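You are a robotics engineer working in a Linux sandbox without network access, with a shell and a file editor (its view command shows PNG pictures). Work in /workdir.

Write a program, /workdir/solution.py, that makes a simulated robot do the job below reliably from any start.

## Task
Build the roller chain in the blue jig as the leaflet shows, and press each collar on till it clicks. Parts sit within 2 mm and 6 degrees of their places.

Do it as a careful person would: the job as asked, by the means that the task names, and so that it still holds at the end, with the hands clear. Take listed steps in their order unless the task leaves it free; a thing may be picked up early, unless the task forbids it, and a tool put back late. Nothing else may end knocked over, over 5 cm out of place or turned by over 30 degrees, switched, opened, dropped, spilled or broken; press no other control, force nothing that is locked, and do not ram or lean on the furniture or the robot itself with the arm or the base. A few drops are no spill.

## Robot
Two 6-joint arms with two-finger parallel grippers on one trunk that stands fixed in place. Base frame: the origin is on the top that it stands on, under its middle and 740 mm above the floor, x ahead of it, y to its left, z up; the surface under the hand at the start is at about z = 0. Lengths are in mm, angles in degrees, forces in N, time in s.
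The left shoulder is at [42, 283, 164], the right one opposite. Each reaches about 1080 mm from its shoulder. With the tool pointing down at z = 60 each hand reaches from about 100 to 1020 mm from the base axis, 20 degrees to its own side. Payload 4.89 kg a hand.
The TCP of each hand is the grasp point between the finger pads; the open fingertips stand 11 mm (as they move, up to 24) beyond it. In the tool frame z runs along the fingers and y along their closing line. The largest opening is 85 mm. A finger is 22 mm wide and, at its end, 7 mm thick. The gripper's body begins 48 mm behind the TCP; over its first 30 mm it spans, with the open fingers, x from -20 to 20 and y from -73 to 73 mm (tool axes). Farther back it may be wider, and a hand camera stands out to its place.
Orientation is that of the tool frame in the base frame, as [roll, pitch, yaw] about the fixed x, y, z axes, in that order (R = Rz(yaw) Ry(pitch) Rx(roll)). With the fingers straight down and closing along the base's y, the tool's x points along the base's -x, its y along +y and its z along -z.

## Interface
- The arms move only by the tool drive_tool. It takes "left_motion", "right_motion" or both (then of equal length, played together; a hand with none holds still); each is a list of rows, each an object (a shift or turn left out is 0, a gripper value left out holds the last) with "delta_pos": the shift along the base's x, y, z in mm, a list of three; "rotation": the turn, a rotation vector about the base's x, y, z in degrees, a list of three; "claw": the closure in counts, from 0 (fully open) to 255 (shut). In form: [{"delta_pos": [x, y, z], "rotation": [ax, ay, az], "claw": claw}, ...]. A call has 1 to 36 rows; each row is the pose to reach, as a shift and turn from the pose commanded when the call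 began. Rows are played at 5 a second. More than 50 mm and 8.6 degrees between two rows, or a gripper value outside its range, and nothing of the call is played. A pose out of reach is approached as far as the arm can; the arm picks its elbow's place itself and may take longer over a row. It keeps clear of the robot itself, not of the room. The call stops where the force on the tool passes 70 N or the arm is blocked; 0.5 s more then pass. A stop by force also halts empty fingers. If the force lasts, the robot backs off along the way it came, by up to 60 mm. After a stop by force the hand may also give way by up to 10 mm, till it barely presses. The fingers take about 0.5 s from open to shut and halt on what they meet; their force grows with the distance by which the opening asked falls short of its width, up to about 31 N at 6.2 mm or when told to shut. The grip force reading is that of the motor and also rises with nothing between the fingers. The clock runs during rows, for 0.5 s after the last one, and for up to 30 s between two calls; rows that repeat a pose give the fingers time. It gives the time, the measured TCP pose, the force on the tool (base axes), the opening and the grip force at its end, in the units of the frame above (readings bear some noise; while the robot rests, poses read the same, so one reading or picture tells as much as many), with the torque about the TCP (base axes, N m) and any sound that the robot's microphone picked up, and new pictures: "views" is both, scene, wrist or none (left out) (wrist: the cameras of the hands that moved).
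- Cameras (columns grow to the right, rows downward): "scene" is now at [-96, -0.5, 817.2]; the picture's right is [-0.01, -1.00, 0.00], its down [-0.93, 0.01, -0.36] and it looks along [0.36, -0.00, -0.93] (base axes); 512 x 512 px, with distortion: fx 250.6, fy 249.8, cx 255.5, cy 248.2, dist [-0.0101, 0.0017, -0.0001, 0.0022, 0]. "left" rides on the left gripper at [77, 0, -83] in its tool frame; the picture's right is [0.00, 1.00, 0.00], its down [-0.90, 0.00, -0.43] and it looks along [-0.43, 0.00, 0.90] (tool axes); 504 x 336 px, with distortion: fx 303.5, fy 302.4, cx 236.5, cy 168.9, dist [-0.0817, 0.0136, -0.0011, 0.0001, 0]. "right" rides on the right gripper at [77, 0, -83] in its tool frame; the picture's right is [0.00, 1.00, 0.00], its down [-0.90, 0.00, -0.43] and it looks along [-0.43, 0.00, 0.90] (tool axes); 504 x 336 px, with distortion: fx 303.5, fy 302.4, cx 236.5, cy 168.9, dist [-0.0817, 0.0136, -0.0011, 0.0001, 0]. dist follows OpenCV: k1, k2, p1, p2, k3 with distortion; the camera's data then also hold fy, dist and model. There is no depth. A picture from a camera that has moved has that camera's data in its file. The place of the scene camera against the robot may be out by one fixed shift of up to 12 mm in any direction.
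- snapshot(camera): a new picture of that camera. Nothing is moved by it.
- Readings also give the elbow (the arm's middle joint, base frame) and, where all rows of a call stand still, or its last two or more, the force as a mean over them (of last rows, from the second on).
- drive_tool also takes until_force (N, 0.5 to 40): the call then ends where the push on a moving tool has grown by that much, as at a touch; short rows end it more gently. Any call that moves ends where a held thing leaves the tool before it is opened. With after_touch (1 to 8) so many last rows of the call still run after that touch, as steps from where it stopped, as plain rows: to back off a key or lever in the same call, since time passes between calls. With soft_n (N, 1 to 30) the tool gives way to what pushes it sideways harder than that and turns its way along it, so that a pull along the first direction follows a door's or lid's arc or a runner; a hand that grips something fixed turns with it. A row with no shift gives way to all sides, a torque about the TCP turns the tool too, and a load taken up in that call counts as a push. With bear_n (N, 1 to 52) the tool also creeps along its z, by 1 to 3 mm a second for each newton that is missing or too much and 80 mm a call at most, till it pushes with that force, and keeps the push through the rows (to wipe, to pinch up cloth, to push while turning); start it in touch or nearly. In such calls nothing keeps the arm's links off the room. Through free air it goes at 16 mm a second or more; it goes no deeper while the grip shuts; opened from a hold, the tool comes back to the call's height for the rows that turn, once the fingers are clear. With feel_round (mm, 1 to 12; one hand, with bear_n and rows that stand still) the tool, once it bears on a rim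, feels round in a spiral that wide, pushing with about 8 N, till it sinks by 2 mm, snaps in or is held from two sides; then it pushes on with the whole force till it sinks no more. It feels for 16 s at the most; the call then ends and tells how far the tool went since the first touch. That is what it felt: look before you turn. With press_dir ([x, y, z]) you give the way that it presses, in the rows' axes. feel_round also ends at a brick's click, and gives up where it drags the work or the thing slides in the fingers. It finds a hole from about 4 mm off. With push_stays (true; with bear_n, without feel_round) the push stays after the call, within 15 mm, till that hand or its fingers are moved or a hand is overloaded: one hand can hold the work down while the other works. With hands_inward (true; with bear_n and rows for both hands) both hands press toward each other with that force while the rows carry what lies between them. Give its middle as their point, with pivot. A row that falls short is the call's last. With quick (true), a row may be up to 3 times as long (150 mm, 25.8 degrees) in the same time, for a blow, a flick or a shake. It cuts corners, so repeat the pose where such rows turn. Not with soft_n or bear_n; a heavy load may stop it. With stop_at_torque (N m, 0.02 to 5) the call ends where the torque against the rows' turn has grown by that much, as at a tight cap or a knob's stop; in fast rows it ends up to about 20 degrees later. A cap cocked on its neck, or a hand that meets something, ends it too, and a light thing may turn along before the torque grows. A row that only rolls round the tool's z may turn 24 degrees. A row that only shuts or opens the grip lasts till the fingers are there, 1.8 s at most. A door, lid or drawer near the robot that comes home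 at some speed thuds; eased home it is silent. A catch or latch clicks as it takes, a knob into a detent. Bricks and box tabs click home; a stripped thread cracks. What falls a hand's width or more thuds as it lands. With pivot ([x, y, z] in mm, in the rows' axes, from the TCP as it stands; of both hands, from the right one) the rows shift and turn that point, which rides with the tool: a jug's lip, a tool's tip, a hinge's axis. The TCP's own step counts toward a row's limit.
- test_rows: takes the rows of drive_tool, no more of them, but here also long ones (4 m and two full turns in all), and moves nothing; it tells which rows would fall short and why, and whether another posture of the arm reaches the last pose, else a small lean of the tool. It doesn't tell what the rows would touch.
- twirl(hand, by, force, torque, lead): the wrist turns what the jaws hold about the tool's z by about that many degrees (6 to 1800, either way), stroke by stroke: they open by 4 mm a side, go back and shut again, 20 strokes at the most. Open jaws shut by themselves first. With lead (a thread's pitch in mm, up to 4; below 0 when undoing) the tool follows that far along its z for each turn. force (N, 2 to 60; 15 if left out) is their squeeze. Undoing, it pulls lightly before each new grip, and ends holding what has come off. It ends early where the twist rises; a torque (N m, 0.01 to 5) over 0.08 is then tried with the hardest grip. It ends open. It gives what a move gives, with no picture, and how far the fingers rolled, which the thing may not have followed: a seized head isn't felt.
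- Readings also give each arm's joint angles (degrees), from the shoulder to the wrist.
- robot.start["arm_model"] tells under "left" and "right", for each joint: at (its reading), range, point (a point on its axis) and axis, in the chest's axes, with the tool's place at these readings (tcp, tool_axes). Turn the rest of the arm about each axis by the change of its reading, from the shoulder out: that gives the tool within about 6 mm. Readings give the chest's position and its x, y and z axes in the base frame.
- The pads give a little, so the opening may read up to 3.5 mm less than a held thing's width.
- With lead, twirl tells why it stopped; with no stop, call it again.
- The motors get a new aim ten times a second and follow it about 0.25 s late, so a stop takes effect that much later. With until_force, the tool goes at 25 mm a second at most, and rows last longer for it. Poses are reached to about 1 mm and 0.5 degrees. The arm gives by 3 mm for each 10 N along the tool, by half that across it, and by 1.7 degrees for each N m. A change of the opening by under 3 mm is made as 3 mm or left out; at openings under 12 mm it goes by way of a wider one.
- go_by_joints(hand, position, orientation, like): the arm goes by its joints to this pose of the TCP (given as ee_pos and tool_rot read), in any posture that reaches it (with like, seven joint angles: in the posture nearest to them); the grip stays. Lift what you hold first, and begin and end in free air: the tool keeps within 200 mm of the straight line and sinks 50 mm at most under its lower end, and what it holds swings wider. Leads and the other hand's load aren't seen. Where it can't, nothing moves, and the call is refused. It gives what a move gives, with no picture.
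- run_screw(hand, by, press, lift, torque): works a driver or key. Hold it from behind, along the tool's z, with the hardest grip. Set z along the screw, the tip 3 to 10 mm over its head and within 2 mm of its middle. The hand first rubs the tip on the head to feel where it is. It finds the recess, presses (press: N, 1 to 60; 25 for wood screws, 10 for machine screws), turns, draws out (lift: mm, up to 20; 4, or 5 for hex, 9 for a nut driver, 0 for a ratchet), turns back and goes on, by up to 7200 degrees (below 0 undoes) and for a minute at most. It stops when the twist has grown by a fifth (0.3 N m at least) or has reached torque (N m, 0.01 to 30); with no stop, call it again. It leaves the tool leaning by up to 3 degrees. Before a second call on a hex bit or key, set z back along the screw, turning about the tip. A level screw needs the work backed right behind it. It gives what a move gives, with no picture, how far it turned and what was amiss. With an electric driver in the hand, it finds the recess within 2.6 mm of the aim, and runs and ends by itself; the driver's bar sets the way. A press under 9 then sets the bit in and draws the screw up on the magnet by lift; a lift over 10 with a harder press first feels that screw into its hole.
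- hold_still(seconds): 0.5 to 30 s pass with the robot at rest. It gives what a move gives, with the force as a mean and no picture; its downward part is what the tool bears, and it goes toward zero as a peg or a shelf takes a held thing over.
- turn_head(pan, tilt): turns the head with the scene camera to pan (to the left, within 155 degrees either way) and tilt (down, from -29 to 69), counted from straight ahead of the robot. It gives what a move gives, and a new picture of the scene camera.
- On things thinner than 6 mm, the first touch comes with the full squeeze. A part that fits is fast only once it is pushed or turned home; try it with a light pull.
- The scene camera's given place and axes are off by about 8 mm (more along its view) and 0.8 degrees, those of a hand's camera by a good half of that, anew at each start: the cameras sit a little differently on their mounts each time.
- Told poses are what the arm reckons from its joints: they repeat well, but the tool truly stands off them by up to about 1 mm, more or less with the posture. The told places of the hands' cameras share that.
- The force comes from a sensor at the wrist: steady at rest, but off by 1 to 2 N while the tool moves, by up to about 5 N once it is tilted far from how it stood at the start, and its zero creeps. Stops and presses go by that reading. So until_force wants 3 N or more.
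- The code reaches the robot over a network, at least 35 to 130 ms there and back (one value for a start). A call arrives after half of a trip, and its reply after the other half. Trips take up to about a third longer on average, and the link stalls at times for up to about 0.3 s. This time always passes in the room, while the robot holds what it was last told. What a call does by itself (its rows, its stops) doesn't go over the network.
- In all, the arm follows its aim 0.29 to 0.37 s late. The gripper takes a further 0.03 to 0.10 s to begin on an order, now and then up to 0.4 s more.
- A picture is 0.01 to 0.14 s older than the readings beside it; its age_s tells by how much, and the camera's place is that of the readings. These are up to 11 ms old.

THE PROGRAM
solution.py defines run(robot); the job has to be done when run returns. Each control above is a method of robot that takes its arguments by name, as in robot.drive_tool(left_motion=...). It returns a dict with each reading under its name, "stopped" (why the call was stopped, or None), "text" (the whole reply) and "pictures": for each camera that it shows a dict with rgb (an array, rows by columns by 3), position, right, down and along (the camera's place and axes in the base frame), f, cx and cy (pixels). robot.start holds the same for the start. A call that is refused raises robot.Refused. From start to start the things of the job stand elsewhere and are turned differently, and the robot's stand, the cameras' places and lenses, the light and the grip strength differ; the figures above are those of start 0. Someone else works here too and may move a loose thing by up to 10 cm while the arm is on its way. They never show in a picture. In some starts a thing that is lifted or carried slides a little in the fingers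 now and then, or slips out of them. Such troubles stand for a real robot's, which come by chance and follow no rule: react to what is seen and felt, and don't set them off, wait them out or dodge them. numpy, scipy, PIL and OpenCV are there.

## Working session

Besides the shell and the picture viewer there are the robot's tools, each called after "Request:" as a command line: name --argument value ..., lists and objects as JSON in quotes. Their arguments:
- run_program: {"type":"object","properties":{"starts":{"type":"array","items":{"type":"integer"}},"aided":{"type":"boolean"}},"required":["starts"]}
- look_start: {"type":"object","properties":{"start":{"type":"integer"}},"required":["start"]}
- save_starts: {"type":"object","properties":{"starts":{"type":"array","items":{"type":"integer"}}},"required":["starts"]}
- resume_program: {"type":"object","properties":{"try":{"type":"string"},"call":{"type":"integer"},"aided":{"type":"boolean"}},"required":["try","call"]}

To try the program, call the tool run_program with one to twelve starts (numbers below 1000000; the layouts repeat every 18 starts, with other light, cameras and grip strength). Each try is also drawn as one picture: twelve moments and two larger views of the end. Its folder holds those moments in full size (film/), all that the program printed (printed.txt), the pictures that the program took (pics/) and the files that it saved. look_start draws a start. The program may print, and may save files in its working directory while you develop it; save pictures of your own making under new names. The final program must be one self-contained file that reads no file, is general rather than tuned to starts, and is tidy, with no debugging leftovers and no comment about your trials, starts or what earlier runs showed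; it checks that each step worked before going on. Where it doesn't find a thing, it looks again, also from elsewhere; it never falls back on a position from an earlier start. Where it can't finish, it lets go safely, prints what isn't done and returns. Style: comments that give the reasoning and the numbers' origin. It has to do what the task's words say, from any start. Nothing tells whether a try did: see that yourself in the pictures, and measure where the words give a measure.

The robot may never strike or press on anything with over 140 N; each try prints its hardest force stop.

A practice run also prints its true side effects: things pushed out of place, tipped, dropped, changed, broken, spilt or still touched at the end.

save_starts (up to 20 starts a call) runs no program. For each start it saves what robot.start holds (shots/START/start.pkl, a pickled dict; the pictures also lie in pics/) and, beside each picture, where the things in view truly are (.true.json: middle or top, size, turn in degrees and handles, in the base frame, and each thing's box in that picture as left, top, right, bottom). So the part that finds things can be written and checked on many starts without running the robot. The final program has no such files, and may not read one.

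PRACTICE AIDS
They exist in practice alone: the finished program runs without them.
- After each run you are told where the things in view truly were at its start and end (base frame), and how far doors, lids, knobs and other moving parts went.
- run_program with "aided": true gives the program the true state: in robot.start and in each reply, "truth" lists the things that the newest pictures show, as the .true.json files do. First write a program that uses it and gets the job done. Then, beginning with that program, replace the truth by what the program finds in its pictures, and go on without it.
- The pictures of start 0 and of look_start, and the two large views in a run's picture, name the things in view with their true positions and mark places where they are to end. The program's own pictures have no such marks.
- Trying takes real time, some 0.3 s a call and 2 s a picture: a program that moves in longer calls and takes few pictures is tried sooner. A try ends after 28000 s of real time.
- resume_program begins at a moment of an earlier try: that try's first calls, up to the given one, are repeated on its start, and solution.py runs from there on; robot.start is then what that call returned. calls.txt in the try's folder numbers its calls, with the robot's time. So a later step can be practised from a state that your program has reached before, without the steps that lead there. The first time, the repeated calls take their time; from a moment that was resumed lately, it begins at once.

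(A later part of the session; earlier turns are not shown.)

```bash
cd /workdir && cat src/e_arm.py src/f_bench.py
```

```text
# ---------------------------------------------------------------------------------------------
# The arms. A pose is [x, y, z, yaw, pitch] of the TCP. At yaw 0 the fingers close along y, with
# the camera on the robot's side; a positive pitch turns the camera up about the closing line.
# ---------------------------------------------------------------------------------------------

SIDE = {"right": 1, "left": -1}
OTHER = {"right": "left", "left": "right"}

# From robot.start["arm_model"].
BASE_X, BASE_Y, SHOULDER_Z = 60.0, 420.0, 164.0
UPPER_ARM, FOREARM, OFFSET, NECK, HAND = 425.0, 392.2, 134.0, 100.0, 242.0


def make_pose(place, yaw, pitch=0.0):
    return np.array([*place, yaw, pitch], float)


def at_height(pose, z):
    return make_pose((pose[0], pose[1], z), *pose[3:])


def tool_axes(pose):
    ahead, pitch = heading(pose[3]), math.radians(pose[4])
    return np.array([math.sin(pitch) * UP - math.cos(pitch) * ahead, heading(pose[3] + 90),
                     -math.cos(pitch) * UP - math.sin(pitch) * ahead]).T


def pose_of(place, axes):
    return make_pose(place, bearing(axes[:, 1]) - 90, math.degrees(math.atan2(axes[2, 0], -axes[2, 2])))


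def arm_base(hand):
    return np.array([BASE_X, -BASE_Y * SIDE[hand], 0.0])


def arm_heading(hand, wrist):
    """Where the arm's plane points: it passes the wrist by OFFSET on the outer side."""
    reach = wrist - arm_base(hand)
    return bearing(reach) - SIDE[hand] * math.degrees(math.asin(OFFSET / max(OFFSET, gap(reach, (0, 0)))))


def unwound(hand, pose):
    """The pose with its yaw counted so that turning to it never takes the wrist through its stop."""
    ahead = arm_heading(hand, pose[:3] - HAND * tool_axes(pose)[:, 2])
    return make_pose(pose[:3], ahead + wrap(pose[3] - ahead), pose[4])


def parked(hand, swing):
    """High over the bench. Swung inward, the arm turns its wide shoulder away from the parts."""
    side = SIDE[hand]
    return make_pose(arm_base(hand) + turn(UP, side * swing) @ (380, side * OFFSET, 640), side * swing)


def row_of_balls(a, b, radius, count):
    return np.c_[np.linspace(a, b, count), np.full(count, radius)]


# Balls as x, y, z and radius, sized from the pictures and from the poses that test_rows refuses.
HEAD_MOUNT = np.concatenate([row_of_balls((0, 0, 10), (0, 0, 65), 34, 3),
                             row_of_balls((-20, 0, 105), (-240, 0, 620), 35, 14), [(-96, 0, 830, 65)]])
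# A block overhangs the mount's foot, and the robot doesn't keep clear of it by itself: its two corners.
BLOCK = np.array([(-50.0, -27.0, 80.0), (73.0, 27.0, 105.0)])
MOUNT_SOLIDS = [arc(0, 30, 60, 16)[:, 0], np.array(list(product(*BLOCK.T)))]
# The gripper: linkage, body, fingers, the camera on its bracket, and a housing opposite to it.
GRIPPER = np.array([(0, 45, -68, 22), (0, -45, -68, 22), (0, 0, -100, 38), (0, 25, -28, 20), (0, -25, -28, 20),
                    (0, 0, 5, 18), (0, 0, 5, 18), (40, 0, -108, 24), (68, 0, -97, 20),
                    *((-44, y, z, 21) for y in (8, -8) for z in (-95, -122))], float)
# Those are for openings up to 33 mm. Fully open, linkage and fingers have moved by so much (see finger_boxes).
SPREAD = np.zeros_like(GRIPPER)
SPREAD[:7, 1:3] = (7, 0), (-7, 0), (0, 0), (30, -10), (-30, -10), (39, -11), (-39, -11)


def arm_balls(hand, pose, opening=0.0):
    """Balls that fill the arm, as (base to upper arm, elbow to wrist, hand); None if out of reach."""
    axes, base = tool_axes(pose), arm_base(hand)
    wrist = pose[:3] - HAND * axes[:, 2]
    direction = arm_heading(hand, wrist)
    ahead, left = heading(direction), heading(direction + 90)
    inward, shoulder = SIDE[hand] * left, base + SHOULDER_Z * UP
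    neck = np.cross(axes[:, 2], left)
    # Keep off the wrist's singular posture and 7 degrees off its last joint's stops.
    if np.linalg.norm(neck) < 0.6 or abs(math.degrees(math.atan2(neck @ axes[:, 1], -neck @ axes[:, 0]))) > 168:
        return None
    knuckle = wrist - NECK * neck / np.linalg.norm(neck) - OFFSET * inward
    out, up = (knuckle - shoulder) @ ahead, knuckle[2] - SHOULDER_Z
    span = math.hypot(out, up)
    # The elbow folds to a span of 118 mm and stretches to 817 mm.
    if gap(wrist, base) < OFFSET + 30 or not 128 < span < 806:
        return None
    rise = math.atan2(up, out) + math.acos((UPPER_ARM ** 2 + span ** 2 - FOREARM ** 2) / (2 * UPPER_ARM * span))
    if rise > math.radians(170):
        return None
    elbow = shoulder + UPPER_ARM * (math.cos(rise) * ahead + math.sin(rise) * UP)
    beside = OFFSET * inward
    upper = [[(*(base + 10 * UP), 76)], row_of_balls(base + 70 * UP, shoulder, 83, 3),
             row_of_balls(shoulder + beside / 2, shoulder + beside, 63, 2),
             row_of_balls(shoulder + beside, elbow + beside, 54, 9)]
    lower = [row_of_balls(elbow + beside, elbow, 61, 3), row_of_balls(elbow, knuckle, 44, 10),
             row_of_balls(knuckle, knuckle + beside, 45, 4)]
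    gripper = GRIPPER + SPREAD * ramp(opening, 33, 85)
    grip = [row_of_balls(knuckle + beside, wrist, 45, 3), row_of_balls(wrist, pose[:3] - 140 * axes[:, 2], 39, 3),
            np.c_[pose[:3] + gripper[:, :3] @ axes.T, gripper[:, 3]]]
    return tuple(np.concatenate(balls) for balls in (upper, lower, grip))


def ball_gap(a, b):
    return float((np.linalg.norm(a[:, None, :3] - b[:, :3], axis=2) - a[:, 3:] - b[:, 3]).min())


@cache
def finger_points(opening):
    """Points on the faces of both fingers, at most 6 mm apart, in the tool frame."""
    points = []
    for half, y0, y1, z0, z1 in finger_boxes(opening)[:3]:
        lines = [np.linspace(a, b, int((b - a) / 6) + 2) for a, b in ((-half, half), (y0, y1), (z0, z1))]
        box = np.stack(np.meshgrid(*lines, indexing="ij"), -1)
        face = np.ones(box.shape[:3], bool)
        face[1:-1, 1:-1, 1:-1] = False
        points += [box[face], box[face] * (1, -1, 1)]
    return np.concatenate(points)


# ---------------------------------------------------------------------------------------------
# The bench: what stands on it, and how much room that leaves
# ---------------------------------------------------------------------------------------------

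class Leaflet:
    """An A3 sheet that stands like a tent, given by the middle of its front edge and its yaw."""
    HALF, LENGTH, DEPTH, LEAN = 210.0, 297.0, 200.0, 63.0
    SLOPE = turn((0, 1, 0), -LEAN)[:, 0]

    def __init__(self, values):
        self.first = self.values = np.array(values, float)

    @classmethod
    def outline(cls, values, inset=0.0):
        """Its front edge and the lower part of its sides, which have the mat behind them."""
        a, b = (cls.SLOPE * inset + (0, side * (cls.HALF - inset), 0) for side in (1, -1))
        edges = [segment(a, b, 20), segment(a, a + 170 * cls.SLOPE, 10), segment(b, b + 170 * cls.SLOPE, 10)]
        return placed(np.concatenate(edges), *frame_at(values))

    @classmethod
    def find_all(cls, scene, nearest):
        """Tries all places beyond x = nearest for a frame that is white within and not without."""
        white = cv2.GaussianBlur(scene.colour("grey"), (0, 0), 1.5)
        places = grid_points(np.arange(nearest, 640, 10.0), np.arange(-560, 760, 12.0), 0.0).reshape(-1, 3)
        yaws = np.arange(-24, 25, 4.0)
        scores = np.array([sum(sign * scene.sample(white, scene.pixels(
            places[:, None] + cls.outline((0, 0, yaw), 14 * sign)[:, 0])).mean(1) for sign in (1, -1)) for yaw in yaws])
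        leaflets = []
        while scores.max() > 0.4:
            yaw, k = np.unravel_index(scores.argmax(), scores.shape)
            guess = (*places[k, :2], yaws[yaw])
            leaflets.append(cls(fit([scene], cls.outline, guess, (10, 10, 3), (4, 3, 2), [100 * white])))
            scores[:, abs(places[:, 1] - places[k, 1]) < 1.8 * cls.HALF] = 0
        return leaflets

    def refine(self, pictures):
        """The scene camera may be 20 mm out; the calibrated hand cameras know better."""
        images = [picture.patches("mat") for picture in pictures]
        self.values = fit(pictures, self.outline, self.first, (10, 10, 2), (22, 14, 8, 4, 3), images)

    def distance(self, points):
        local = (points - (*self.values[:2], 0)) @ turn(UP, self.values[2])
        deep, across, z = local[..., 0], local[..., 1], local[..., 2]
        front = z * self.SLOPE[0] - deep * self.SLOPE[2]
        outside = np.maximum(np.maximum(front, z - self.LENGTH * self.SLOPE[2]), deep - self.DEPTH)
        return np.hypot(np.maximum(outside, 0), np.maximum(abs(across) - self.HALF, 0))


class Slab:
    """The rest or the board. Parts may lie on them or against them, and they aren't fixed."""

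    def __init__(self, colour, solids, foot):
        """foot is how far down its sides its colour goes."""
        self.colour, self.solids, self.foot, self.values = colour, solids, foot, None
        self.half, self.top = solids[0][2, :2], solids[0][2, 2]

    def outline(self, eye, values, inset=0.0):
        rim = placed(rectangle(self.half, self.top, inset), *frame_at(values))
        rim[(np.cross(rim[:, 1], UP) * (eye - rim[:, 0])).sum(1) > 0, 0, 2] = self.foot
        return rim

    def match(self, picture, patch, values):
        """For each point of its outline: 1 with its colour within and not without, 0 if unseen, else -1."""
        inside, outside = (self.outline(picture.eye, values, inset)[:, 0] for inset in (3, -3))
        contrast = picture.at(patch, inside) - picture.at(patch, outside)
        return np.where(contrast > 30, 1, -1) * picture.shows(inside) * picture.shows(outside)

    def follow(self, picture):
        """Fits it where it was last seen, and where the picture shows a whole patch like it."""
        def outline(values):
            return self.outline(picture.eye, values)

        patch, known = picture.patches(self.colour), self.values
        best = 20 if known is None else max(20, self.match(picture, patch, known).sum())
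        for guess in (known, find_slab(picture, self.colour, self.half, self.top)):
            if guess is not None:
                values = fit([picture], outline, guess, (4, 4, 2), (10, 6, 3, 2), [patch])
                # A piece of a leaflet looks just like a piece of the board, so a far place has to match better.
                match = self.match(picture, patch, values).sum() - 60 * (known is not None and gap(values, known) > 80)
                if match > best:
                    best, self.values = match, values

    def floors(self, part):
        """The heights at which it may hold that part."""
        near = self.values is None or (abs(part.into(*frame_at(self.values)).middle[:2]) < self.half + 15).all()
        return {solid[0, 2] for solid in self.solids if near}


class Bench:
    CELL = 2.0
    SURE = 0.75  # parts score 0.8 or more, their look-alikes 0.7 at the most

    def __init__(self, scene, jig):
        self.jig, self.overviews, self.plate_falls = jig, [], []
        self.loose, self.built, self.refuted = [], [], []  # the last weren't there on a close look
        self.leaflets = Leaflet.find_all(scene, jig[0][0] + 90)
        self.slabs = [Slab("wood", REST_SOLIDS, 0.0), Slab("white", BOARD_SOLIDS, BOARD_TOP)]
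        for slab in self.slabs:
            slab.follow(scene)
        # The mat ends at a wall on the right and at the back.
        wide = grid_points(np.arange(0, 1000, 8.0), np.arange(-1100, 400, 8.0), 0.0)
        mat = (scene.sample(scene.colour("mat"), scene.pixels(wide)) > 0.5) & scene.shows(wide)
        mat = wide[ndimage.binary_opening(mat, np.ones((5, 5)))]
        self.right_wall, self.back_wall = mat[:, 1].min(), mat[:, 0].max()
        self.points = grid_points(np.arange(-60, 660, self.CELL),
                                  np.arange(self.right_wall, jig[0][1] + 520, self.CELL), 0.0)
        self.bare, self.red = np.zeros((2, *self.points.shape[:2]), bool)

    def on_grid(self, plan, image):
        scale, corner = self.CELL / plan.step, (self.points[0, 0] - plan.points[0, 0]) / plan.step
        return cv2.warpAffine(image, np.array([[scale, 0, corner[1]], [0, scale, corner[0]]]), self.bare.shape[::-1],
                              flags=cv2.INTER_LINEAR | cv2.WARP_INVERSE_MAP) > 0.5

    def note(self, picture, close_to=None):
        """Takes in what a hand camera shows, and gives the cells that it saw and those that were bare.

        A cell is bare if mat shows behind its foot or behind the point 12 mm over it. From afar a
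        cell may be hidden by anything, so only a close look can take the bareness away again.
        """
        plan = Plan(picture)
        mat, red = plan.colour("mat"), plan.colour("red")
        seen = self.on_grid(plan, np.minimum(plan.shown, plan.lifted(plan.shown, BOARD_TOP)))
        if close_to is None:
            self.overviews = self.overviews[-11:] + [picture]
            for leaflet in self.leaflets:
                leaflet.refine(self.overviews)
        else:
            self.bare &= ~(seen & (np.linalg.norm(self.points[..., :2] - close_to[:2], axis=2) < 50))
        bare = self.on_grid(plan, np.maximum(mat, plan.lifted(mat, BOARD_TOP)))
        self.bare |= bare
        self.red |= self.on_grid(plan, np.minimum(red, plan.lifted(red, FENCE_TOP - 6)))
        for slab in self.slabs:
            slab.follow(picture)
        self.note_parts(plan, close_to)
        return seen, bare

    def note_parts(self, plan, close_to):
        picture = plan.picture
        found, left = [], NEEDED - Counter(part.kind for part in self.built)
        for part in sorted(find_parts(plan, on_edge=bool(self.plate_falls)), key=lambda part: -part.score):
            sight = np.linspace(picture.eye, part.middle, 120)
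            printed = any(leaflet.distance(sight).min() < 4 for leaflet in self.leaflets)
            twice = any(in_line(picture, part, other) for other in found + self.built)
            # The chain's bright rims look like bars.
            twice |= part.lying and any(other.meets(sight, 2) for other in self.built)
            on_jig = abs(part.into(*self.jig).middle)
            post = part.kind == "pin" and gap(on_jig, (POST_X, 0)) < 14
            # A plate on its edge looks like the jig's label or a dish's rim, so it counts only where one has fallen.
            rim = part.kind == "plate" and part.lying and (
                gap(on_jig, (0, JIG_HALF[1])) < 16 or all(gap(part.middle, place) > 180 for place in self.plate_falls))
            if part.score >= self.SURE and left[part.kind] and not (printed or twice or post or rim):
                found.append(part)
        for old in self.loose:
            spots = old.middle + (old.body - old.middle) * 0.7
            gone = picture.shows(spots).all() and picture.at(picture.colour("mat"), spots).mean() > 0.85
            gone |= close_to is not None and gap(old.middle, close_to) < 25
            if not gone and not any(in_line(picture, new, old) for new in found):
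                found.append(old)
        self.loose = found

    def doubts(self, part):
        return [other for other in self.refuted if other.kind == part.kind and gap(other.middle, part.middle) < 30]

    def trusted(self):
        """The loose parts, without what has twice turned out to be something else."""
        return [part for part in self.loose if len(self.doubts(part)) < 2]

    def in_the_way(self, part):
        """Whether the fingers, which reach 31 mm to either side of the chain, could meet the part."""
        x, y, _ = abs(part.into(*self.jig).body).T
        return bool(((x < JIG_HALF[0]) & (y < 33)).any())

    def floors(self, part):
        """The heights at which a part that was seen there may rest."""
        x, y, _ = abs(part.into(*self.jig).middle)
        outside = max(x - JIG_HALF[0], y - JIG_HALF[1])
        beside = {0.0}.union(*(slab.floors(part) for slab in self.slabs))
        on_jig = {JIG_TOP, *(round(other.top[2], 1) for other in self.built if other.kind not in ROUND)}
        # While its height is unknown, its place may be 10 mm out.
        return on_jig if outside < -10 else on_jig | beside if outside < 10 else beside | {FENCE_TOP}

    def fixtures(self):
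        """The jig, and the slabs that have been found, each as its solids and its frame."""
        return [(JIG_SOLIDS, self.jig),
                *((slab.solids, frame_at(slab.values)) for slab in self.slabs if slab.values is not None)]

    def room(self, hand, pose, opening, others):
        """How many mm the arm keeps from walls, leaflets, the head's mount, itself and other balls."""
        balls = arm_balls(hand, pose, opening)
        if balls is None:
            return -math.inf
        upper, lower, grip = balls
        moving = np.concatenate([upper[4:], lower, grip])
        x, y, radius = moving[:, 0], moving[:, 1], moving[:, 3]
        # The robot keeps 15 mm from itself, and more from its arms' bases; the walls are known to 10 mm.
        itself = min(ball_gap(moving, others) - 15, ball_gap(grip, others[:4]) - 25,
                     ball_gap(grip, upper) - 40, ball_gap(grip[6:], lower[:12]) - 15)
        walls = min((y - radius).min() - self.right_wall, self.back_wall - (x + radius).max()) - 10
        low_things = (moving[:, 2] - radius)[:-len(GRIPPER)].min() - FENCE_TOP
        # The fingers' balls are 7 mm wider than the fingers.
        block = (np.linalg.norm(moving[:, :3] - moving[:, :3].clip(*BLOCK), axis=1) - radius).min() + 7
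        leaflets = [(leaflet.distance(moving[:, :3]) - radius).min() for leaflet in self.leaflets]
        return min(itself, walls, low_things, block, *leaflets)


def depth_in(mask):
    """How far each cell lies inside a mask."""
    return cv2.distanceTransform(mask.astype(np.uint8), cv2.DIST_L2, 5)


class Relief:
    """The heights of the low things round a place, in cells of 1 mm, for the fingers to keep off."""
    HALF = 180
    UNKNOWN_TOP = 30.0  # over the samples, and under the fingers' linkage

    def __init__(self, bench, centre, target=None, by_feel=True):
        self.corner = centre[:2] - self.HALF
        covered, red = (cv2.warpAffine(
            mask.astype(np.uint8), np.c_[np.eye(2), (self.corner - bench.points[0, 0, :2])[::-1]] / bench.CELL,
            (2 * self.HALF,) * 2, flags=cv2.INTER_NEAREST | cv2.WARP_INVERSE_MAP, borderMode=cv2.BORDER_REPLICATE) > 0
            for mask in (~bench.bare, bench.red))
        known = self.heights(place + solid @ axes.T for solids, (place, axes) in bench.fixtures() for solid in solids)
        covered &= depth_in(known == 0) > 4
        # Things narrower than 40 mm are parts, which are drawn below from what is known of them.
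        wide = covered & (depth_in(depth_in(covered) <= 20) <= 28)
        fence = covered & (depth_in(~red) <= 2)
        # A leaning part's height is known to 2 mm only, so the fingers feel for what is under it.
        give = 2.0 * bool(target and by_feel and 1 < target.lean < 50)
        # What the target stands on is no higher than its lowest point.
        propped = target and (target.floor > 6 or give)
        standing = max(0.0, target.floor - 3 * (target.lean > 1)) if propped else self.UNKNOWN_TOP
        if target and not propped:
            wide &= depth_in(~self.footprint(target.body)) > 7
        parts = self.heights(MOUNT_SOLIDS + [part.body for part in bench.loose + bench.built if part is not target])
        self.height = np.max([wide * standing, fence * FENCE_TOP, known - give, parts], axis=0)
        self.levels = np.unique(self.height)[1:]
        self.distance = np.array([depth_in(self.height < level) - (depth_in(self.height >= level) - 1).clip(0)
                                  for level in self.levels] + [np.full(self.height.shape, 999, np.float32)])

    def heights(self, solids):
        return np.max([self.footprint(points) * round(points[:, 2].max(), 1) for points in solids], axis=0)

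    def footprint(self, points):
        hull = cv2.convexHull(np.round(points[:, 1::-1] - self.corner[::-1]).astype(np.int32))
        return cv2.fillConvexPoly(np.zeros((2 * self.HALF,) * 2, np.uint8), hull, 1) > 0

    def cells(self, points):
        return tuple(np.clip(np.round(points[:, :2] - self.corner).astype(int), 0, 2 * self.HALF - 1).T)

    def hidden(self, part, eye):
        """The share of a part, and of a margin round it, that can't be seen from there."""
        points = part.top + (part.body - part.middle)[::6] * (1.4, 1.4, 0)
        rays = np.linspace(points, points + 0.6 * (eye - points), 30).reshape(-1, 3)
        return float((self.height[self.cells(rays)] > rays[:, 2]).reshape(30, -1).any(0).mean())

    def clearance(self, points, z):
        """How far points are, sideways, from everything that reaches up to z; below 0 inside it."""
        return self.distance[(np.searchsorted(self.levels, z), *self.cells(points))]

    def room(self, pose, opening):
        """How many mm the gripper keeps, sideways, from everything that reaches up to it."""
        fingers, body = finger_points(opening), GRIPPER[GRIPPER[:, 2] < -50]
        points = pose[:3] + np.concatenate([fingers, body[:, :3]]) @ tool_axes(pose).T
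        radius = np.r_[np.zeros(len(fingers)), body[:, 3]]
        lowest = points[:, 2] - radius
        if lowest[len(fingers):].min() < 12:
            return -math.inf
        return float((self.clearance(points, lowest) - radius).min())
```

```bash
cd /workdir && cat src/g_motion.py src/h_grasp.py
```

```text
# ---------------------------------------------------------------------------------------------
# Moving
# ---------------------------------------------------------------------------------------------

class Trouble(Exception):
    """A step went wrong in a way that looking again and trying again may mend."""


class Slipped(Trouble):
    pass


class NoWay(Trouble):
    pass


class GiveUp(Exception):
    pass


COMFORT = 25.0  # room that is as good as any more
IDLE_SWING = 65.0
CLEAR_Z = 68.0  # pins in the jig reach up to 54.5 mm
HOVER_Z = 90.0  # of the TCP, so that the fingertips pass over them


def claw_for(opening):
    """From the openings that the gripper reads at these counts."""
    return round(float(np.interp(opening, (0, 8.5, 18.2, 25.3, 35, 52, 85), (255, 229, 200, 180, 150, 100, 0))))


def between(a, b, step):
    """Poses from just after a to b, within a row's limits of 50 mm and 8.6 degrees."""
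    count = math.ceil(max(np.linalg.norm(b[:3] - a[:3]) / step, np.linalg.norm(b[3:] - a[3:]) / 7.8, 0.5))
    return list(np.linspace(a, b, count + 1)[1:])


class Arms:
    """One arm works at a time, while the other is parked."""

    def __init__(self, robot):
        self.robot, self.reply, self.bench, self.hand = robot, robot.start, None, "right"
        self.cameras = {hand: Camera() for hand in SIDE}
        self.aims = {hand: self.tool(hand) for hand in SIDE}
        self.holding, self.clicked = None, False
        self.idle = {hand: np.concatenate([*arm_balls(hand, parked(hand, IDLE_SWING)), HEAD_MOUNT]) for hand in SIDE}

    def tool(self, hand=None):
        """The measured place and axes of a hand."""
        hand = hand or self.hand
        return (np.array(self.reply[f"{hand}_ee_pos"], float),
                Rotation.from_euler("xyz", self.reply[f"{hand}_tool_rot"], degrees=True).as_matrix())

    @property
    def pose(self):
        return unwound(self.hand, pose_of(*self.aims[self.hand]))

    @property
    def width(self):
        return self.reply[f"{self.hand}_width"]

    @property
    def picture(self):
        return Picture(self.reply["pictures"][self.hand], self.cameras[self.hand], self.tool(), self.width)

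    def room(self, hand, pose, opening=0.0):
        return self.bench.room(hand, pose, opening, self.idle[OTHER[hand]])

    def play(self, poses, opening=None, look=False, touch=None):
        """Drives through poses; with touch, until the push has grown by that, and tells if it did."""
        hand = self.hand
        # The arm follows a third of a second late: repeat the last pose, for a sharp picture.
        poses = poses + [poses[-1]] * 2
        while poses:
            # Twenty rows turn by less than 180 degrees, so their rotation vectors don't wrap.
            count = 36 if touch else 20
            now, poses = poses[:count], poses[count:]
            place, axes = self.aims[hand]
            rows = [{"delta_pos": (pose[:3] - place).tolist(),
                     "rotation": Rotation.from_matrix(tool_axes(pose) @ axes.T).as_rotvec(degrees=True).tolist(),
                     **({} if opening is None else {"claw": claw_for(opening)})} for pose in now]
            options = {"until_force": touch} if touch else {}
            try:
                self.reply = self.robot.drive_tool(**{f"{hand}_motion": rows}, **options,
                                                   views="wrist" if look and not poses else "none")
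            except self.robot.Refused as refusal:
                self.aims[hand] = self.tool()
                raise Trouble(f"a move was refused ({refusal})") from refusal
            self.clicked |= any(word in line for line in self.reply["text"].splitlines() if line.startswith("heard")
                                for word in ("snap", "click"))
            stopped, short = self.reply["stopped"], "out of reach" in self.reply["text"]
            # Rows count from the commanded pose, which is known exactly unless the call was cut short.
            # The arm comes to rest within 0.5 mm of it, so a greater miss is an error in that reckoning.
            astray = not poses and np.linalg.norm(self.tool()[0] - now[-1][:3]) > 1.0
            pushed = np.linalg.norm(self.reply[f"{hand}_wrist_force"]) > 3
            unknown = stopped or short or (astray and not pushed)
            self.aims[hand] = self.tool() if unknown else (now[-1][:3], tool_axes(now[-1]))
            if self.holding and self.width < self.holding - 3:
                self.holding = None
                raise Slipped("the part slipped out of the fingers")
            if stopped and touch and "as much as was asked" in stopped:
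                return True
            if stopped or short:
                raise Trouble(stopped or "a pose was out of reach")
        return False

    def go(self, *stops, step=45.0, **options):
        """Straight lines through the stops, with a pause at each so that no corner is cut."""
        poses, last = [], self.pose
        for stop in stops:
            poses += between(last, stop, step) + [stop]
            last = stop
        return self.play(poses[:-1], **options)

    def route(self, goal, lowest, opening):
        """Stops on the shortest roomy way to goal that runs no lower than lowest."""
        hand, start, goal = self.hand, self.pose, unwound(self.hand, goal)
        up, over = (at_height(pose, max(pose[2], lowest)) for pose in (start, goal))
        wish = min(COMFORT, self.room(hand, up, opening), self.room(hand, over, opening)) - 2

        @cache
        def penalty(a, b):
            room = min(self.room(hand, pose, opening) for pose in between(stops[a], stops[b], 25))
            return 40 * max(0.0, wish - room) if room >= min(wish, 4) else math.inf

        stops = [up, over]
        if penalty(0, 1) > 0:
            places = product((-90, 0, 70, 140), range(-300, 301, 100), (min(up[2], over[2]), 300))
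            detours = (unwound(hand, make_pose(self.bench.jig[0] + place, *end[3:]))
                       for place, end in product(places, (up, over)))
            stops += [pose for pose in detours if self.room(hand, pose, opening) > wish]
        # A degree takes as long as 5 mm, a stop as 60 mm. Only the legs of the best way so far are checked.
        spots = np.array(stops) * (1, 1, 1, 5, 5)
        lengths = np.linalg.norm(spots[:, None] - spots, axis=2) + 60
        costs = lengths.copy()
        for _ in range(1500):
            before, chain = dijkstra(costs, indices=0, return_predecessors=True)[1], [1]
            if before[1] < 0:
                break
            while chain[0] != 0:
                chain.insert(0, before[chain[0]])
            leg = next((leg for leg in pairwise(chain) if costs[leg] < lengths[leg] + penalty(*leg)), None)
            if leg is None:
                way = [start, *(stops[k] for k in chain), goal]
                return [b for a, b in pairwise(way) if not np.allclose(a, b, atol=0.5)] or [goal]
            costs[leg] += penalty(*leg)
        raise NoWay("there is no free way")

    def travel(self, goal, lowest=HOVER_Z, opening=None, look=False):
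        stops = self.route(goal, lowest, self.width if opening is None else opening)
        self.go(*stops, step=35.0 if self.holding else 45.0, opening=opening, look=look)

    def rise(self, z=HOVER_Z, **options):
        self.go(at_height(self.pose, max(self.pose[2], z)), **options)

    def swing(self, hand, to):
        """Turns a parked arm about its base."""
        self.hand = hand
        swings = np.linspace(SIDE[hand] * self.pose[3], to, 13)
        self.play([parked(hand, swing) for swing in swings[1:]])

    def wake(self):
        """Parks both hands, which start over the leaflets: straight up first."""
        for self.hand in SIDE:
            self.go(at_height(self.pose, max(self.pose[2], 420)), unwound(self.hand, parked(self.hand, 0)), opening=85)

    def use(self, hand):
        """Both arms can't be swung inward at once, so they change over by way of straight ahead."""
        if hand != self.hand:
            self.travel(parked(self.hand, 0))
            self.swing(hand, 0)
            self.swing(OTHER[hand], IDLE_SWING)
            self.hand = hand

    def grip(self, width, narrowest):
        """Shuts the fingers on something that should be so wide; the pads give by up to 3.5 mm."""
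        # Wide fingers that miss would swing on down into the floor. They give their full force 6.2 mm short.
        self.play([self.pose] * 2, opening=narrowest - 10 if narrowest > 30 else 0)
        if not narrowest - 3.5 < self.width < width + 2.5:
            raise Trouble(f"the fingers closed to {self.width:.0f} mm, not {width:.0f}")
        self.holding = self.width

    def release(self, opening):
        self.holding = None
        self.play([self.pose] * 2, opening=opening)


# ---------------------------------------------------------------------------------------------
# Ways to take a part and to put it down
# ---------------------------------------------------------------------------------------------

WIDTH = {"pin": 2 * SHANK_RADIUS, "plate": 18.5, "link": 18.5, "collar": 2 * COLLAR_RADIUS}
# Fingertips over the part's floor: a pin is held above its centre of weight. They would ride up over a plate
# that they overlap by under 3 mm, so for a plate they are aimed to just bear on its floor.
TIPS = {"pin": 24.0, "plate": -0.5, "link": 7.0, "collar": 1.8}
SLACK = {"pin": 4.0, "plate": 0.8, "link": 4.0, "collar": 2.3}  # how much higher they may be and still hold
PITCH_RANGE = (-42.0, 55.0)  # beyond it the camera or the housing opposite comes too near the mat


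@dataclass
class Grasp:
    pose: np.ndarray
    width: float
    opening: float
    cost: float
    exact: bool  # good enough to build with; else the part is first set aside on the mat
    rights: bool = True  # else a lying pin can only be moved to where it can be stood up
    hand: str = ""


def grasp_pose(point, yaw, pitch, shift, tips, width, slack=math.inf):
    """Fingers round a point, moved by shift along their width, their lowest corner at height tips.

    Leaning pads reach far down only near that corner: at the point, their edge is at most slack above it.
    """
    axes, low = tool_axes(make_pose(point, yaw, pitch)), math.copysign(11, pitch)
    corner = point - (shift + low) * axes[:, 0]
    corner += axes[:, 2] * (tips - corner[2]) / axes[2, 2]
    rise = gap(corner, point) * abs(math.tan(math.radians(pitch)))
    if rise > slack:
        corner[:2] += (point - corner)[:2] * (1 - slack / rise)
    return make_pose(corner + low * axes[:, 0] - tip_reach(width) * axes[:, 2], yaw, pitch)


def grasps_of(part):
    if part.lying:
        return [*righting_grasps(part), *(moving_grasps(part) if part.kind == "pin" else ())]
    # Only on the mat or the rest is a part's height known well enough to build with at once.
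    exact = part.lean < 1 and (abs(part.floor) < 1 or (part.kind == "plate" and abs(part.floor - REST_TOP) < 1))
    return round_grasps(part, exact) if part.kind in ROUND else long_grasps(part, exact)


def round_grasps(part, exact):
    """From any side; in a tight place with the part off the pads' middle, or with the tool leaning."""
    width, lifts = WIDTH[part.kind], (0, 7) if part.kind == "pin" else (0,)
    upright = product((0,), (0, 5, -5), lifts, (10, 6))
    leaning = [(pitch, 6 * np.sign(pitch), 0, 8) for pitch in (8, -8, 15, -15, 30, -30, 42)]
    for (pitch, shift, lift, spare), yaw in product([*upright, *leaning], range(0, 360, 15)):
        pose = grasp_pose(part.middle, yaw, pitch, shift, part.floor + TIPS[part.kind] + lift, width, SLACK[part.kind])
        # A pin's fingers open wider than its head, so that they clear it in a pocket's rim too.
        yield Grasp(pose, width, max(width, 2 * HEAD_RADIUS) + spare, abs(pitch) + abs(shift) + lift + 10 - spare,
                    exact and pitch == 0)


def long_grasps(part, exact):
    """By the waist if there is room, else with the tool leaning away, by one eye or by both ends."""
    def grasp(along, yaw, pitch, width, opening, cost, exact=False):
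        point = part.middle + along * part.axes[:, 0]
        # On a part that leans on something, pitch counts from where the tips lie flush with its underside.
        slope, drop = (part.axes[:, 2] @ heading(way) for way in (yaw, yaw + 90))
        # A round edge meets the pad at one point, so there the pad's lowest corner has to be.
        flush = pitch == 0 or width == WIDTH[kind]
        under = point[2] - HEIGHT[kind] / 2 - abs(drop) * width / 2 - 11 * abs(slope) * flush
        tips = max(part.floor, under) + TIPS[kind]
        pose = grasp_pose(point, yaw, pitch + math.degrees(math.asin(slope)), 0, tips, width,
                          math.inf if flush else SLACK[kind])
        return Grasp(pose, width, opening, cost, exact)

    kind, ahead, level = part.kind, bearing(part.axes[:, 0]), part.lean < 1
    for yaw, pitch in product((ahead, ahead + 180), (0, 5, -5, 15, -15, 25, -25, 38, -38)):
        # The pads meet the hollow waist with their two edges, and the higher one would ride up over a plate.
        if kind == "link" or pitch == 0:
            yield grasp(0, yaw, pitch, WIDTH[kind], 31, 3 * abs(pitch), exact and abs(pitch) < 10)
        if abs(part.axes[2, 0]) < 0.2:
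            yield grasp(0, yaw + 90, pitch, LENGTH, 85, 20 + abs(pitch))
        # Taken askew, a part turns square to the pads as they shut.
        for side, askew in product((1, -1), (0, 20, -20, 35, -35) if level else (0,)):
            yield grasp(side * PITCH / 2, yaw + askew, pitch, 2 * EYE_RADIUS, 33 + abs(askew) / 2,
                        30 + abs(pitch) + 2 * abs(askew))


def righting_grasps(part):
    """Across a part on its side, with the tool leaning so that it can swing the part upright."""
    kind, ahead = part.kind, bearing(part.axes[:, 2])
    width = WIDTH[kind] if kind in ROUND else LENGTH
    point = part.origin + 28 * part.axes[:, 2] if kind == "pin" else part.middle
    pitches, asides = (-35, 50, -25, -10, 25, 0), (0, 4, -4, 8, -8)
    for yaw, pitch, aside, spare in product((ahead, ahead + 180), pitches, asides, (11, 7)):
        # The pads' lowest corners reach under the point, which so lies equally far from both their edges.
        inset = (point[2] - part.floor) / (abs(math.sin(math.radians(pitch))) + math.cos(math.radians(pitch)))
        pose = grasp_pose(point, yaw, pitch, aside - np.sign(pitch) * max(0.0, 11 - inset), part.floor + 0.8, width)
        needed = upright_pitch(squared(part.into(pose[:3], tool_axes(pose))))
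        # Let go within 40 degrees of upright, any part but a pin falls the right way.
        short = abs(needed - np.clip(needed, *PITCH_RANGE))
        if short < (12 if kind == "pin" else 40):
            yield Grasp(pose, width, min(85, width + spare), short + aside ** 2 / 2 + 11 - spare, False)


def moving_grasps(pin):
    """Where a lying pin can't be swung upright, it is moved first: by its shank, its head or both its ends."""
    # Leaning pads would ride up over the tapered tip.
    holds = (*product((28, 17), (0, 20, -20)), (37, 0), (44, 0))
    shank = [(along, 0, pitch, 0, WIDTH["pin"]) for along, pitch in holds]
    ends = [(HEIGHT["pin"] / 2, 90, 0, shift, HEIGHT["pin"]) for shift in (0, 7, -7)]
    head = (-5, 0, 0, 0, 2 * HEAD_RADIUS)
    for (along, turned, pitch, shift, width), flip, spare in product((*shank, *ends, head), (0, 180), (11, 6)):
        pose = grasp_pose(pin.origin + along * pin.axes[:, 2], bearing(pin.axes[:, 2]) + turned + flip, pitch, shift,
                          pin.floor + 0.8, width, slack=2.0)
        cost = 100 + abs(along - 25) + abs(shift) + abs(pitch) + 11 - spare
        yield Grasp(pose, width, width + spare, cost, exact=False, rights=False)


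def pushes_of(part, ahead):
    """Poses of the shut fingertips just behind a part, from which they can push it ahead, each with a cost."""
    body = part.body
    rear = (body @ ahead).min()
    end = body[body @ ahead < rear + 3].mean(0)
    # The tips go down to the part's rear end, or where that is raised, to the very rear of it.
    heights = {round(body[body @ ahead < rear + deep, 2].min() + 0.8) for deep in (8, 1)}
    # Upright tips, which are 15 mm thick together, can also push with one of their edges.
    stances = [*product((0, 20, -20, 35, -35), (0,)), *product((0,), (5, -5, 9, -9))]
    for tips, turned, (pitch, aside) in product(heights, range(0, 360, 45), stances):
        spot = np.r_[end[:2], tips] + aside * np.cross(UP, ahead)
        pose = grasp_pose(spot, bearing(ahead) + turned, pitch, -11 * np.sign(pitch), tips, 0)
        fingers = pose[:3] + finger_points(0) @ tool_axes(pose).T
        front = (fingers @ ahead)[fingers[:, 2] < body[:, 2].max() + 2].max()
        # The sloping end of a leaning finger would ride up over the part.
        if pitch * tool_axes(pose)[:, 0] @ ahead < 0.1:
            yield pose + np.r_[(rear - front - 3) * ahead, 0, 0], abs(pitch) / 2 + aside ** 2 / 3


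def squared(held):
    """A part in the tool frame, as the flat pads centre it and turn it square to themselves."""
    closing = np.array([0.0, 1.0, 0.0])
    if held.kind in ROUND and abs(held.axes[1, 2]) < 0.7:
        across = closing - held.axes[:, 2] * held.axes[1, 2]
    else:
        nearest = np.argmax(abs(held.axes[1]))
        across = held.axes[:, nearest] * np.sign(held.axes[1, nearest])
    held = held.moved(-closing * held.middle[1], np.degrees(np.cross(across / np.linalg.norm(across), closing)))
    # All but a pin are the same either way up.
    flip = held.kind != "pin" and abs(wrap(upright_pitch(held) - np.mean(PITCH_RANGE))) > 90
    return held.moved(np.zeros(3), 180 * flip * closing)


def upright_pitch(held):
    """The tool's pitch at which the held part stands upright."""
    return math.degrees(math.atan2(held.axes[0, 2], -held.axes[2, 2]))


def hanging(held, pitch):
    """The held part about the TCP, with the tool at yaw 0 and that pitch."""
    return held.out_of(np.zeros(3), tool_axes(make_pose((0, 0, 0), 0, pitch)))


def seating_poses(held, seat):
    """The poses that put the held part on its seat, either way round."""
    pitch = upright_pitch(held)
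    level = hanging(held, pitch)
    first = bearing(seat.axes[:, 0]) - (0 if held.kind in ROUND else bearing(level.axes[:, 0]))
    return [make_pose(seat.origin - turn(UP, yaw) @ level.origin, yaw, pitch)
            for yaw in first + np.arange(0, 360, 30 if held.kind in ROUND else 180)]
```

```bash
cd /workdir && sed -n 1,290p src/i_job.py
```

```text
# ---------------------------------------------------------------------------------------------
# The job
# ---------------------------------------------------------------------------------------------

PIN_TOP = POCKET_FLOOR + HEIGHT["pin"]
TRIES = 30  # steps for one seat, which include clearing the jig and standing parts up
LOOKS = 110  # searching views for one seat: enough to go over the whole mat twice
DETOUR = 80  # what it costs to set a part aside first; it rises each time, lest that go on for ever


def cramp(room):
    """What it costs to have only so much room."""
    return max(0.0, COMFORT - room) ** 2 / 5 if room > 2 else math.inf


def like(pose, others, distance, angle):
    """How many of the other poses are within that distance and that yaw of this one."""
    return sum(np.linalg.norm(pose[:3] - other[:3]) < distance and abs(wrap(pose[3] - other[3])) < angle
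               for other in others)


def tried_on(part, attempts):
    """The poses of those attempts that left the part where it is."""
    return [pose for place, pose in attempts if gap(place, part.middle) < 12]


class Job:
    def __init__(self, robot):
        self.robot, self.arms = robot, Arms(robot)
        self.bench = self.cells = self.mat = self.unsearched = None
        self.held = self.grasp = None  # the part in the tool frame, and how it was taken
        self.jigs = {}  # the jig as each arm reckons it
        self.used_views, self.failed_views = [], []  # poses not to repeat
        self.failed_grasps, self.nudges = [], []  # the same, each with where the part was
        self.filled, self.clicks = [], {}  # seats, and for each collar that was pressed whether it clicked
        self.looks_left, self.detour = LOOKS, DETOUR
        self.shaken = False  # something has fallen near the jig

    # ----- Getting to know the bench -----

    def prepare(self):
        arms = self.arms
        arms.wake()
        scene, jig = self.find_jig()
        self.bench = arms.bench = Bench(scene, jig)
        # The left arm goes first: it has no wall beside it, and the wall's place isn't yet sure.
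        arms.swing("right", IDLE_SWING)
        arms.hand = "left"
        pictures = self.calibrate(jig)
        align(scene, self.jigs["left"])
        self.bench = arms.bench = Bench(scene, self.jigs["left"])
        self.cells = self.bench.points[::8, ::8]
        x, y = self.cells[..., 0], self.cells[..., 1]
        # Parts may lie anywhere on the mat before the leaflets, even just inside the fence.
        self.mat = (x > 10) & (x < 580) & (y < self.bench.jig[0][1] + 430)
        for leaflet in self.bench.leaflets:
            self.mat &= leaflet.distance(self.cells) > 0
        self.unsearched = 1.0 * self.mat
        for picture in pictures:
            self.note(picture)
        arms.use("right")
        for picture in self.calibrate(self.jigs["left"]):
            self.note(picture)

    def find_jig(self):
        pan, tilt = self.robot.start["head pan, tilt"]
        for looks in ((), (pan - 20, tilt - 8), (pan + 20, tilt - 8), (0, 50)):
            reply = self.robot.turn_head(pan=looks[0], tilt=looks[1]) if looks else self.robot.snapshot(camera="scene")
            scene = Picture(reply["pictures"]["scene"], Camera())
            balance([scene])
            place = find_slab(scene, "blue", JIG_HALF, JIG_TOP)
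            if place:
                return scene, frame_at(place)
        raise GiveUp("the jig wasn't found")

    def calibrate(self, jig):
        """Looks at the jig from three sides, and from places far apart along it, which fixes its yaw."""
        arms, hand = self.arms, self.arms.hand
        side, pictures = SIDE[hand], []
        views = ((20, 0, 200, 0), (0, -130 * side, 110, 0), (0, 130 * side, 110, 0), (0, 40 * side, 110, 90 * side),
                 (0, 0, 110, -90 * side))
        for lift in (0, 30):
            for x, y, z, yaw in views:
                nearby = (make_pose(jig[0] + (x + dx, y + dy * side, z + lift), yaw + turned)
                          for dx, dy, turned in sorted(product((0, 25, 50), range(0, 201, 25), (0, 20, -20)),
                                                       key=lambda shift: np.abs(shift).sum()))
                view = next((pose for pose in nearby if arms.room(hand, pose) > 20), None)
                if view is not None:
                    arms.travel(view, lowest=110, look=True)
                    pictures.append(arms.picture)
            if len(pictures) >= 3:
                self.jigs[hand], agreement = calibrate(pictures, jig)
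                if agreement > 0.7:
                    return pictures
        raise GiveUp(f"the {hand} hand's camera couldn't be calibrated on the jig")

    def view_quality(self, pose):
        """How well each cell shows from a pose: best a little ahead of the point under the camera."""
        best = pose[:3] - 10 * heading(pose[3])
        return np.exp(-((self.cells[..., :2] - best[:2]) ** 2).sum(2) / (0.85 * pose[2]) ** 2)

    def note(self, picture, close_to=None):
        seen, bare = self.bench.note(picture, close_to)
        empty = cv2.erode(bare.astype(np.uint8), disc(6))[::8, ::8] > 0
        quality = self.view_quality(pose_of(*picture.tool))
        self.unsearched *= np.where(empty, 0, 1 - quality * np.where(seen[::8, ::8], 0.9, 0.3))

    def suspect(self, place):
        """A part has gone from here, and is most likely near."""
        near = np.exp(-((self.cells[..., :2] - place[:2]) ** 2).sum(2) / 130 ** 2)
        self.unsearched = np.maximum(self.unsearched, self.mat * 3 * near)

    def search(self):
        """Looks where most is still unseen, until all parts are known or nothing is left to see."""
        arms, bench = self.arms, self.bench
        while self.looks_left and NEEDED - Counter(part.kind for part in bench.trusted() + bench.built):
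            views = []
            for x, y, yaw in product((120, 190, 260, 330, 400, 460), self.cells[0, ::4, 1], range(0, 360, 45)):
                pose = make_pose((x, y, 220), yaw)
                ahead = (self.cells - pose[:3]) @ heading(yaw)
                gain = (self.unsearched * self.view_quality(pose) * (ahead > -85)).sum()
                gain *= 0.3 ** like(pose, self.used_views, 40, 30)
                if gain > 2:
                    # In mm of travel, a look takes as long as 1500 and a change of hands as 3000.
                    way = gap(pose, arms.pose) + 2 * abs(unwound(arms.hand, pose)[3] - arms.pose[3])
                    views += [(gain / (1500 + way), arms.hand, pose), (gain / (1500 + 3000), OTHER[arms.hand], pose)]
            views.sort(key=lambda view: -view[0])
            hand, pose = next(((hand, pose) for _, hand, pose in views if arms.room(hand, pose) > 20), (None, None))
            if hand is None:
                return
            self.used_views.append(pose)
            self.looks_left -= 1
            with suppress(NoWay):
                arms.use(hand)
                arms.travel(pose, opening=85, look=True)
                self.note(arms.picture)

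    # ----- Taking a part -----

    def seating(self, hand, held, seat, yaw):
        """The cost and the pose of the best way to seat the held part, coming from that yaw."""
        return min(((cramp(self.arms.room(hand, pose)) + abs(unwound(hand, pose)[3] - yaw) / 60, pose)
                    for pose in seating_poses(held, seat.out_of(*self.jigs[hand]))), key=lambda way: way[0])

    def best_grasp(self, part, seat, hands=tuple(SIDE), least=1.0):
        """Weighs the room for arm and fingers, a change of hands and a detour over the mat."""
        arms, relief = self.arms, Relief(self.bench, part.middle, part)
        options = []
        for grasp in grasps_of(part):
            room = relief.room(grasp.pose, grasp.opening)
            if room < least:
                continue
            grasp.cost += 2 * max(0.0, 8 - max(room, 0)) ** 1.5
            grasp.cost += 30 * like(grasp.pose, tried_on(part, self.failed_grasps), 15, 25)
            for hand in hands:
                turning = abs(unwound(hand, grasp.pose)[3] - arms.pose[3]) / 30 if hand == arms.hand else 25
                options.append(replace(grasp, hand=hand, cost=grasp.cost + turning))
        best = None
        for grasp in sorted(options, key=lambda grasp: grasp.cost):
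            if best and grasp.cost > best.cost:
                break
            grasp.cost += cramp(min(arms.room(grasp.hand, at_height(grasp.pose, z), grasp.opening)
                                    for z in (grasp.pose[2], 70, 120)))
            if grasp.cost < (best.cost if best else math.inf) and seat:
                held = part.into(grasp.pose[:3], tool_axes(grasp.pose))
                yaw = unwound(grasp.hand, grasp.pose)[3]
                extra = self.seating(grasp.hand, held, seat, yaw)[0] if grasp.exact else math.inf
                grasp.exact, grasp.cost = extra < self.detour, grasp.cost + min(extra, self.detour)
            if grasp.cost < (best.cost if best else math.inf):
                best = grasp
        return best

    def look_at(self, part, grasp, z):
        """A close look, from as nearly over the grasp as room and a clear sight allow.

        Gives the picture, and the part if it is found in it.
        """
        arms, bench = self.arms, self.bench
        arms.use(grasp.hand)
        relief, best = Relief(bench, part.middle, part), (math.inf, None)
        aside, lower = (0, 20, -20, 45, -45, 70, -70), (0, -40) if z > HOVER_Z + 40 else (0, 30)
        offsets = np.array(list(product(aside, aside, lower, range(-180, 180, 30), {0, grasp.pose[4]})))
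        for offset in sorted(offsets, key=lambda offset: abs(offset).sum()):
            pose = make_pose((*part.middle[:2], z), grasp.pose[3]) + offset
            # A leaning camera shows the part small and near the picture's edge.
            cost = abs(offset).sum() / 10 + abs(offset[4]) / 2
            if cost < best[0]:
                cost += cramp(arms.room(grasp.hand, pose, grasp.opening)) + 20 * like(pose, self.failed_views, 50, 50)
            if cost < best[0]:
                view = bench.overviews[-1].foreseen((pose[:3], tool_axes(pose)), grasp.opening)
                cost += 80 * (relief.hidden(part, view.eye) + 1 - view.shows(part.body, border=15).mean())
                best = (cost, pose) if cost < best[0] else best
        if best[1] is None:
            raise Trouble(f"there is no room to look at the {part.kind}")
        self.failed_views.append(best[1])
        arms.travel(best[1], opening=grasp.opening, look=True)
        picture = arms.picture
        self.note(picture, close_to=part.middle)
        again = [other for other in bench.loose if other.kind == part.kind and gap(other.middle, part.middle) < 25]
        return picture, min(again, key=lambda other: gap(other.middle, part.middle), default=None)

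    def examine(self, part, seat, hands):
        """The part as measured from close by, with whichever of those hands is best placed to take it."""
        bench = self.bench

        def plan():
            # What hasn't been seen from close by counts as an obstacle, so the fingers' room is no bar yet.
            grasp = self.best_grasp(part, seat, hands, least=-math.inf)
            if grasp is None:
                bench.refuted.append(part)
                raise Trouble(f"the {part.kind} is out of reach")
            return grasp

        earlier = list(self.failed_views)
        far, found = self.look_at(part, plan(), 190)
        if found:
            part = found
            near, found = self.look_at(part, plan(), HOVER_Z)
            bench.loose = [other for other in bench.loose if other is not found]
            found = measure([far, near], found or part, bench.floors(part))
        # Of a collar on its side only half the outline shows well.
        if not found or found.score < (0.45 if found.lying else 0.55):
            bench.refuted.append(part)
            self.suspect(part.middle)
            raise Trouble(f"the {part.kind} isn't where it was")
        self.failed_views = earlier
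        bench.refuted = [other for other in bench.refuted if other not in bench.doubts(found)]
        bench.loose.append(found)
        return found

    def best_push(self, part, hand):
        """The cost, first pose and shift of the best push: along the part, along what is near it or aslant."""
        arms, relief = self.arms, Relief(self.bench, part.middle, part, by_feel=False)

        def jam(shift):
            """How deep the part would be pushed into things, which would then be shoved along."""
            return max(0.0, -relief.clearance(part.body + shift, part.body[:, 2] + 2).min())

        @cache
        def outcome(shift):
            grasp = jam(shift) < jam(0) + 4 and self.best_grasp(part.moved(shift), None)
            return (min(grasp.cost, 240) if grasp else 300) / 3

        ways = {*(bearing(part.axes[:, 2 if part.kind == "pin" else 0]) + np.arange(0, 360, 30))}
        for _, (place, axes) in self.bench.fixtures():
            ways.update(bearing(axes[:, 0]) + np.arange(0, 360, 90) if gap(place, part.middle) < 220 else ())
        pushes, earlier = [], tried_on(part, self.nudges)
        for ahead in map(heading, ways):
            steps = np.arange(0, 49, 6)[:, None] * ahead
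            jams = np.cumsum(np.clip([jam(step) - jam(0) for step in steps], 0, 4))
            for start, cost in pushes_of(part, ahead):
                if relief.room(start, 0) >= 1:
                    rubs = np.cumsum([max(0.0, 3 - relief.room(start + np.r_[step, 0, 0], 0)) ** 2 for step in steps])
                    costs = cost + 6 * jams + 3 * rubs + 30 * like(start, earlier, 20, 360)
                    pushes += [(costs[k] + 0.6 * k, start, steps[k]) for k in (3, 5, 8)]
        best = (math.inf, None, None)
        self.bench.loose.remove(part)
        for cost, start, shift in sorted(pushes, key=lambda push: push[0]):
            if cost < best[0]:
                cost += cramp(min(arms.room(hand, at_height(start + np.r_[step, 0, 0], z))
                                  for step in (0 * shift, shift) for z in (start[2], HOVER_Z))) / 4
            if cost < best[0] and cost + outcome(tuple(shift)) < best[0]:
                best = (cost + outcome(tuple(shift)), start, shift)
        self.bench.loose.append(part)
        return best

    def nudge(self, part):
        """Frees a part that can't be gripped: the shut fingertips push it to where it can be."""
        arms = self.arms
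        _, start, shift = self.best_push(part, arms.hand)
        if start is None:
            raise Trouble(f"there is no room to take the {part.kind}")
        self.nudges.append((part.middle, start))
        part.origin = part.origin + shift / 2
        start = unwound(arms.hand, start)
        arms.travel(at_height(start, start[2] + HEIGHT[part.kind] + 15), opening=0)
        # The height of a part that leans is unsure, so the floor beside it is felt for.
        arms.go(at_height(start, start[2] - 3 * (1 < part.lean < 50)), step=5, touch=4)
        if arms.tool()[0][2] < start[2] + 3:
            arms.go(arms.pose + np.r_[shift, 0, 0], step=5, touch=8)
            arms.go(arms.pose - np.r_[shift / 10, 0, 0])
        arms.rise()

    def take(self, part, seat):
        """Picks the part up, for that seat if there is one."""
        arms, bench = self.arms, self.bench
        part = self.examine(part, seat, SIDE)
        if self.best_grasp(part, seat, [arms.hand]) is None:
            # The arms' reckonings differ by up to 2 mm, so the other hand has to measure for itself.
            other = OTHER[arms.hand]
```

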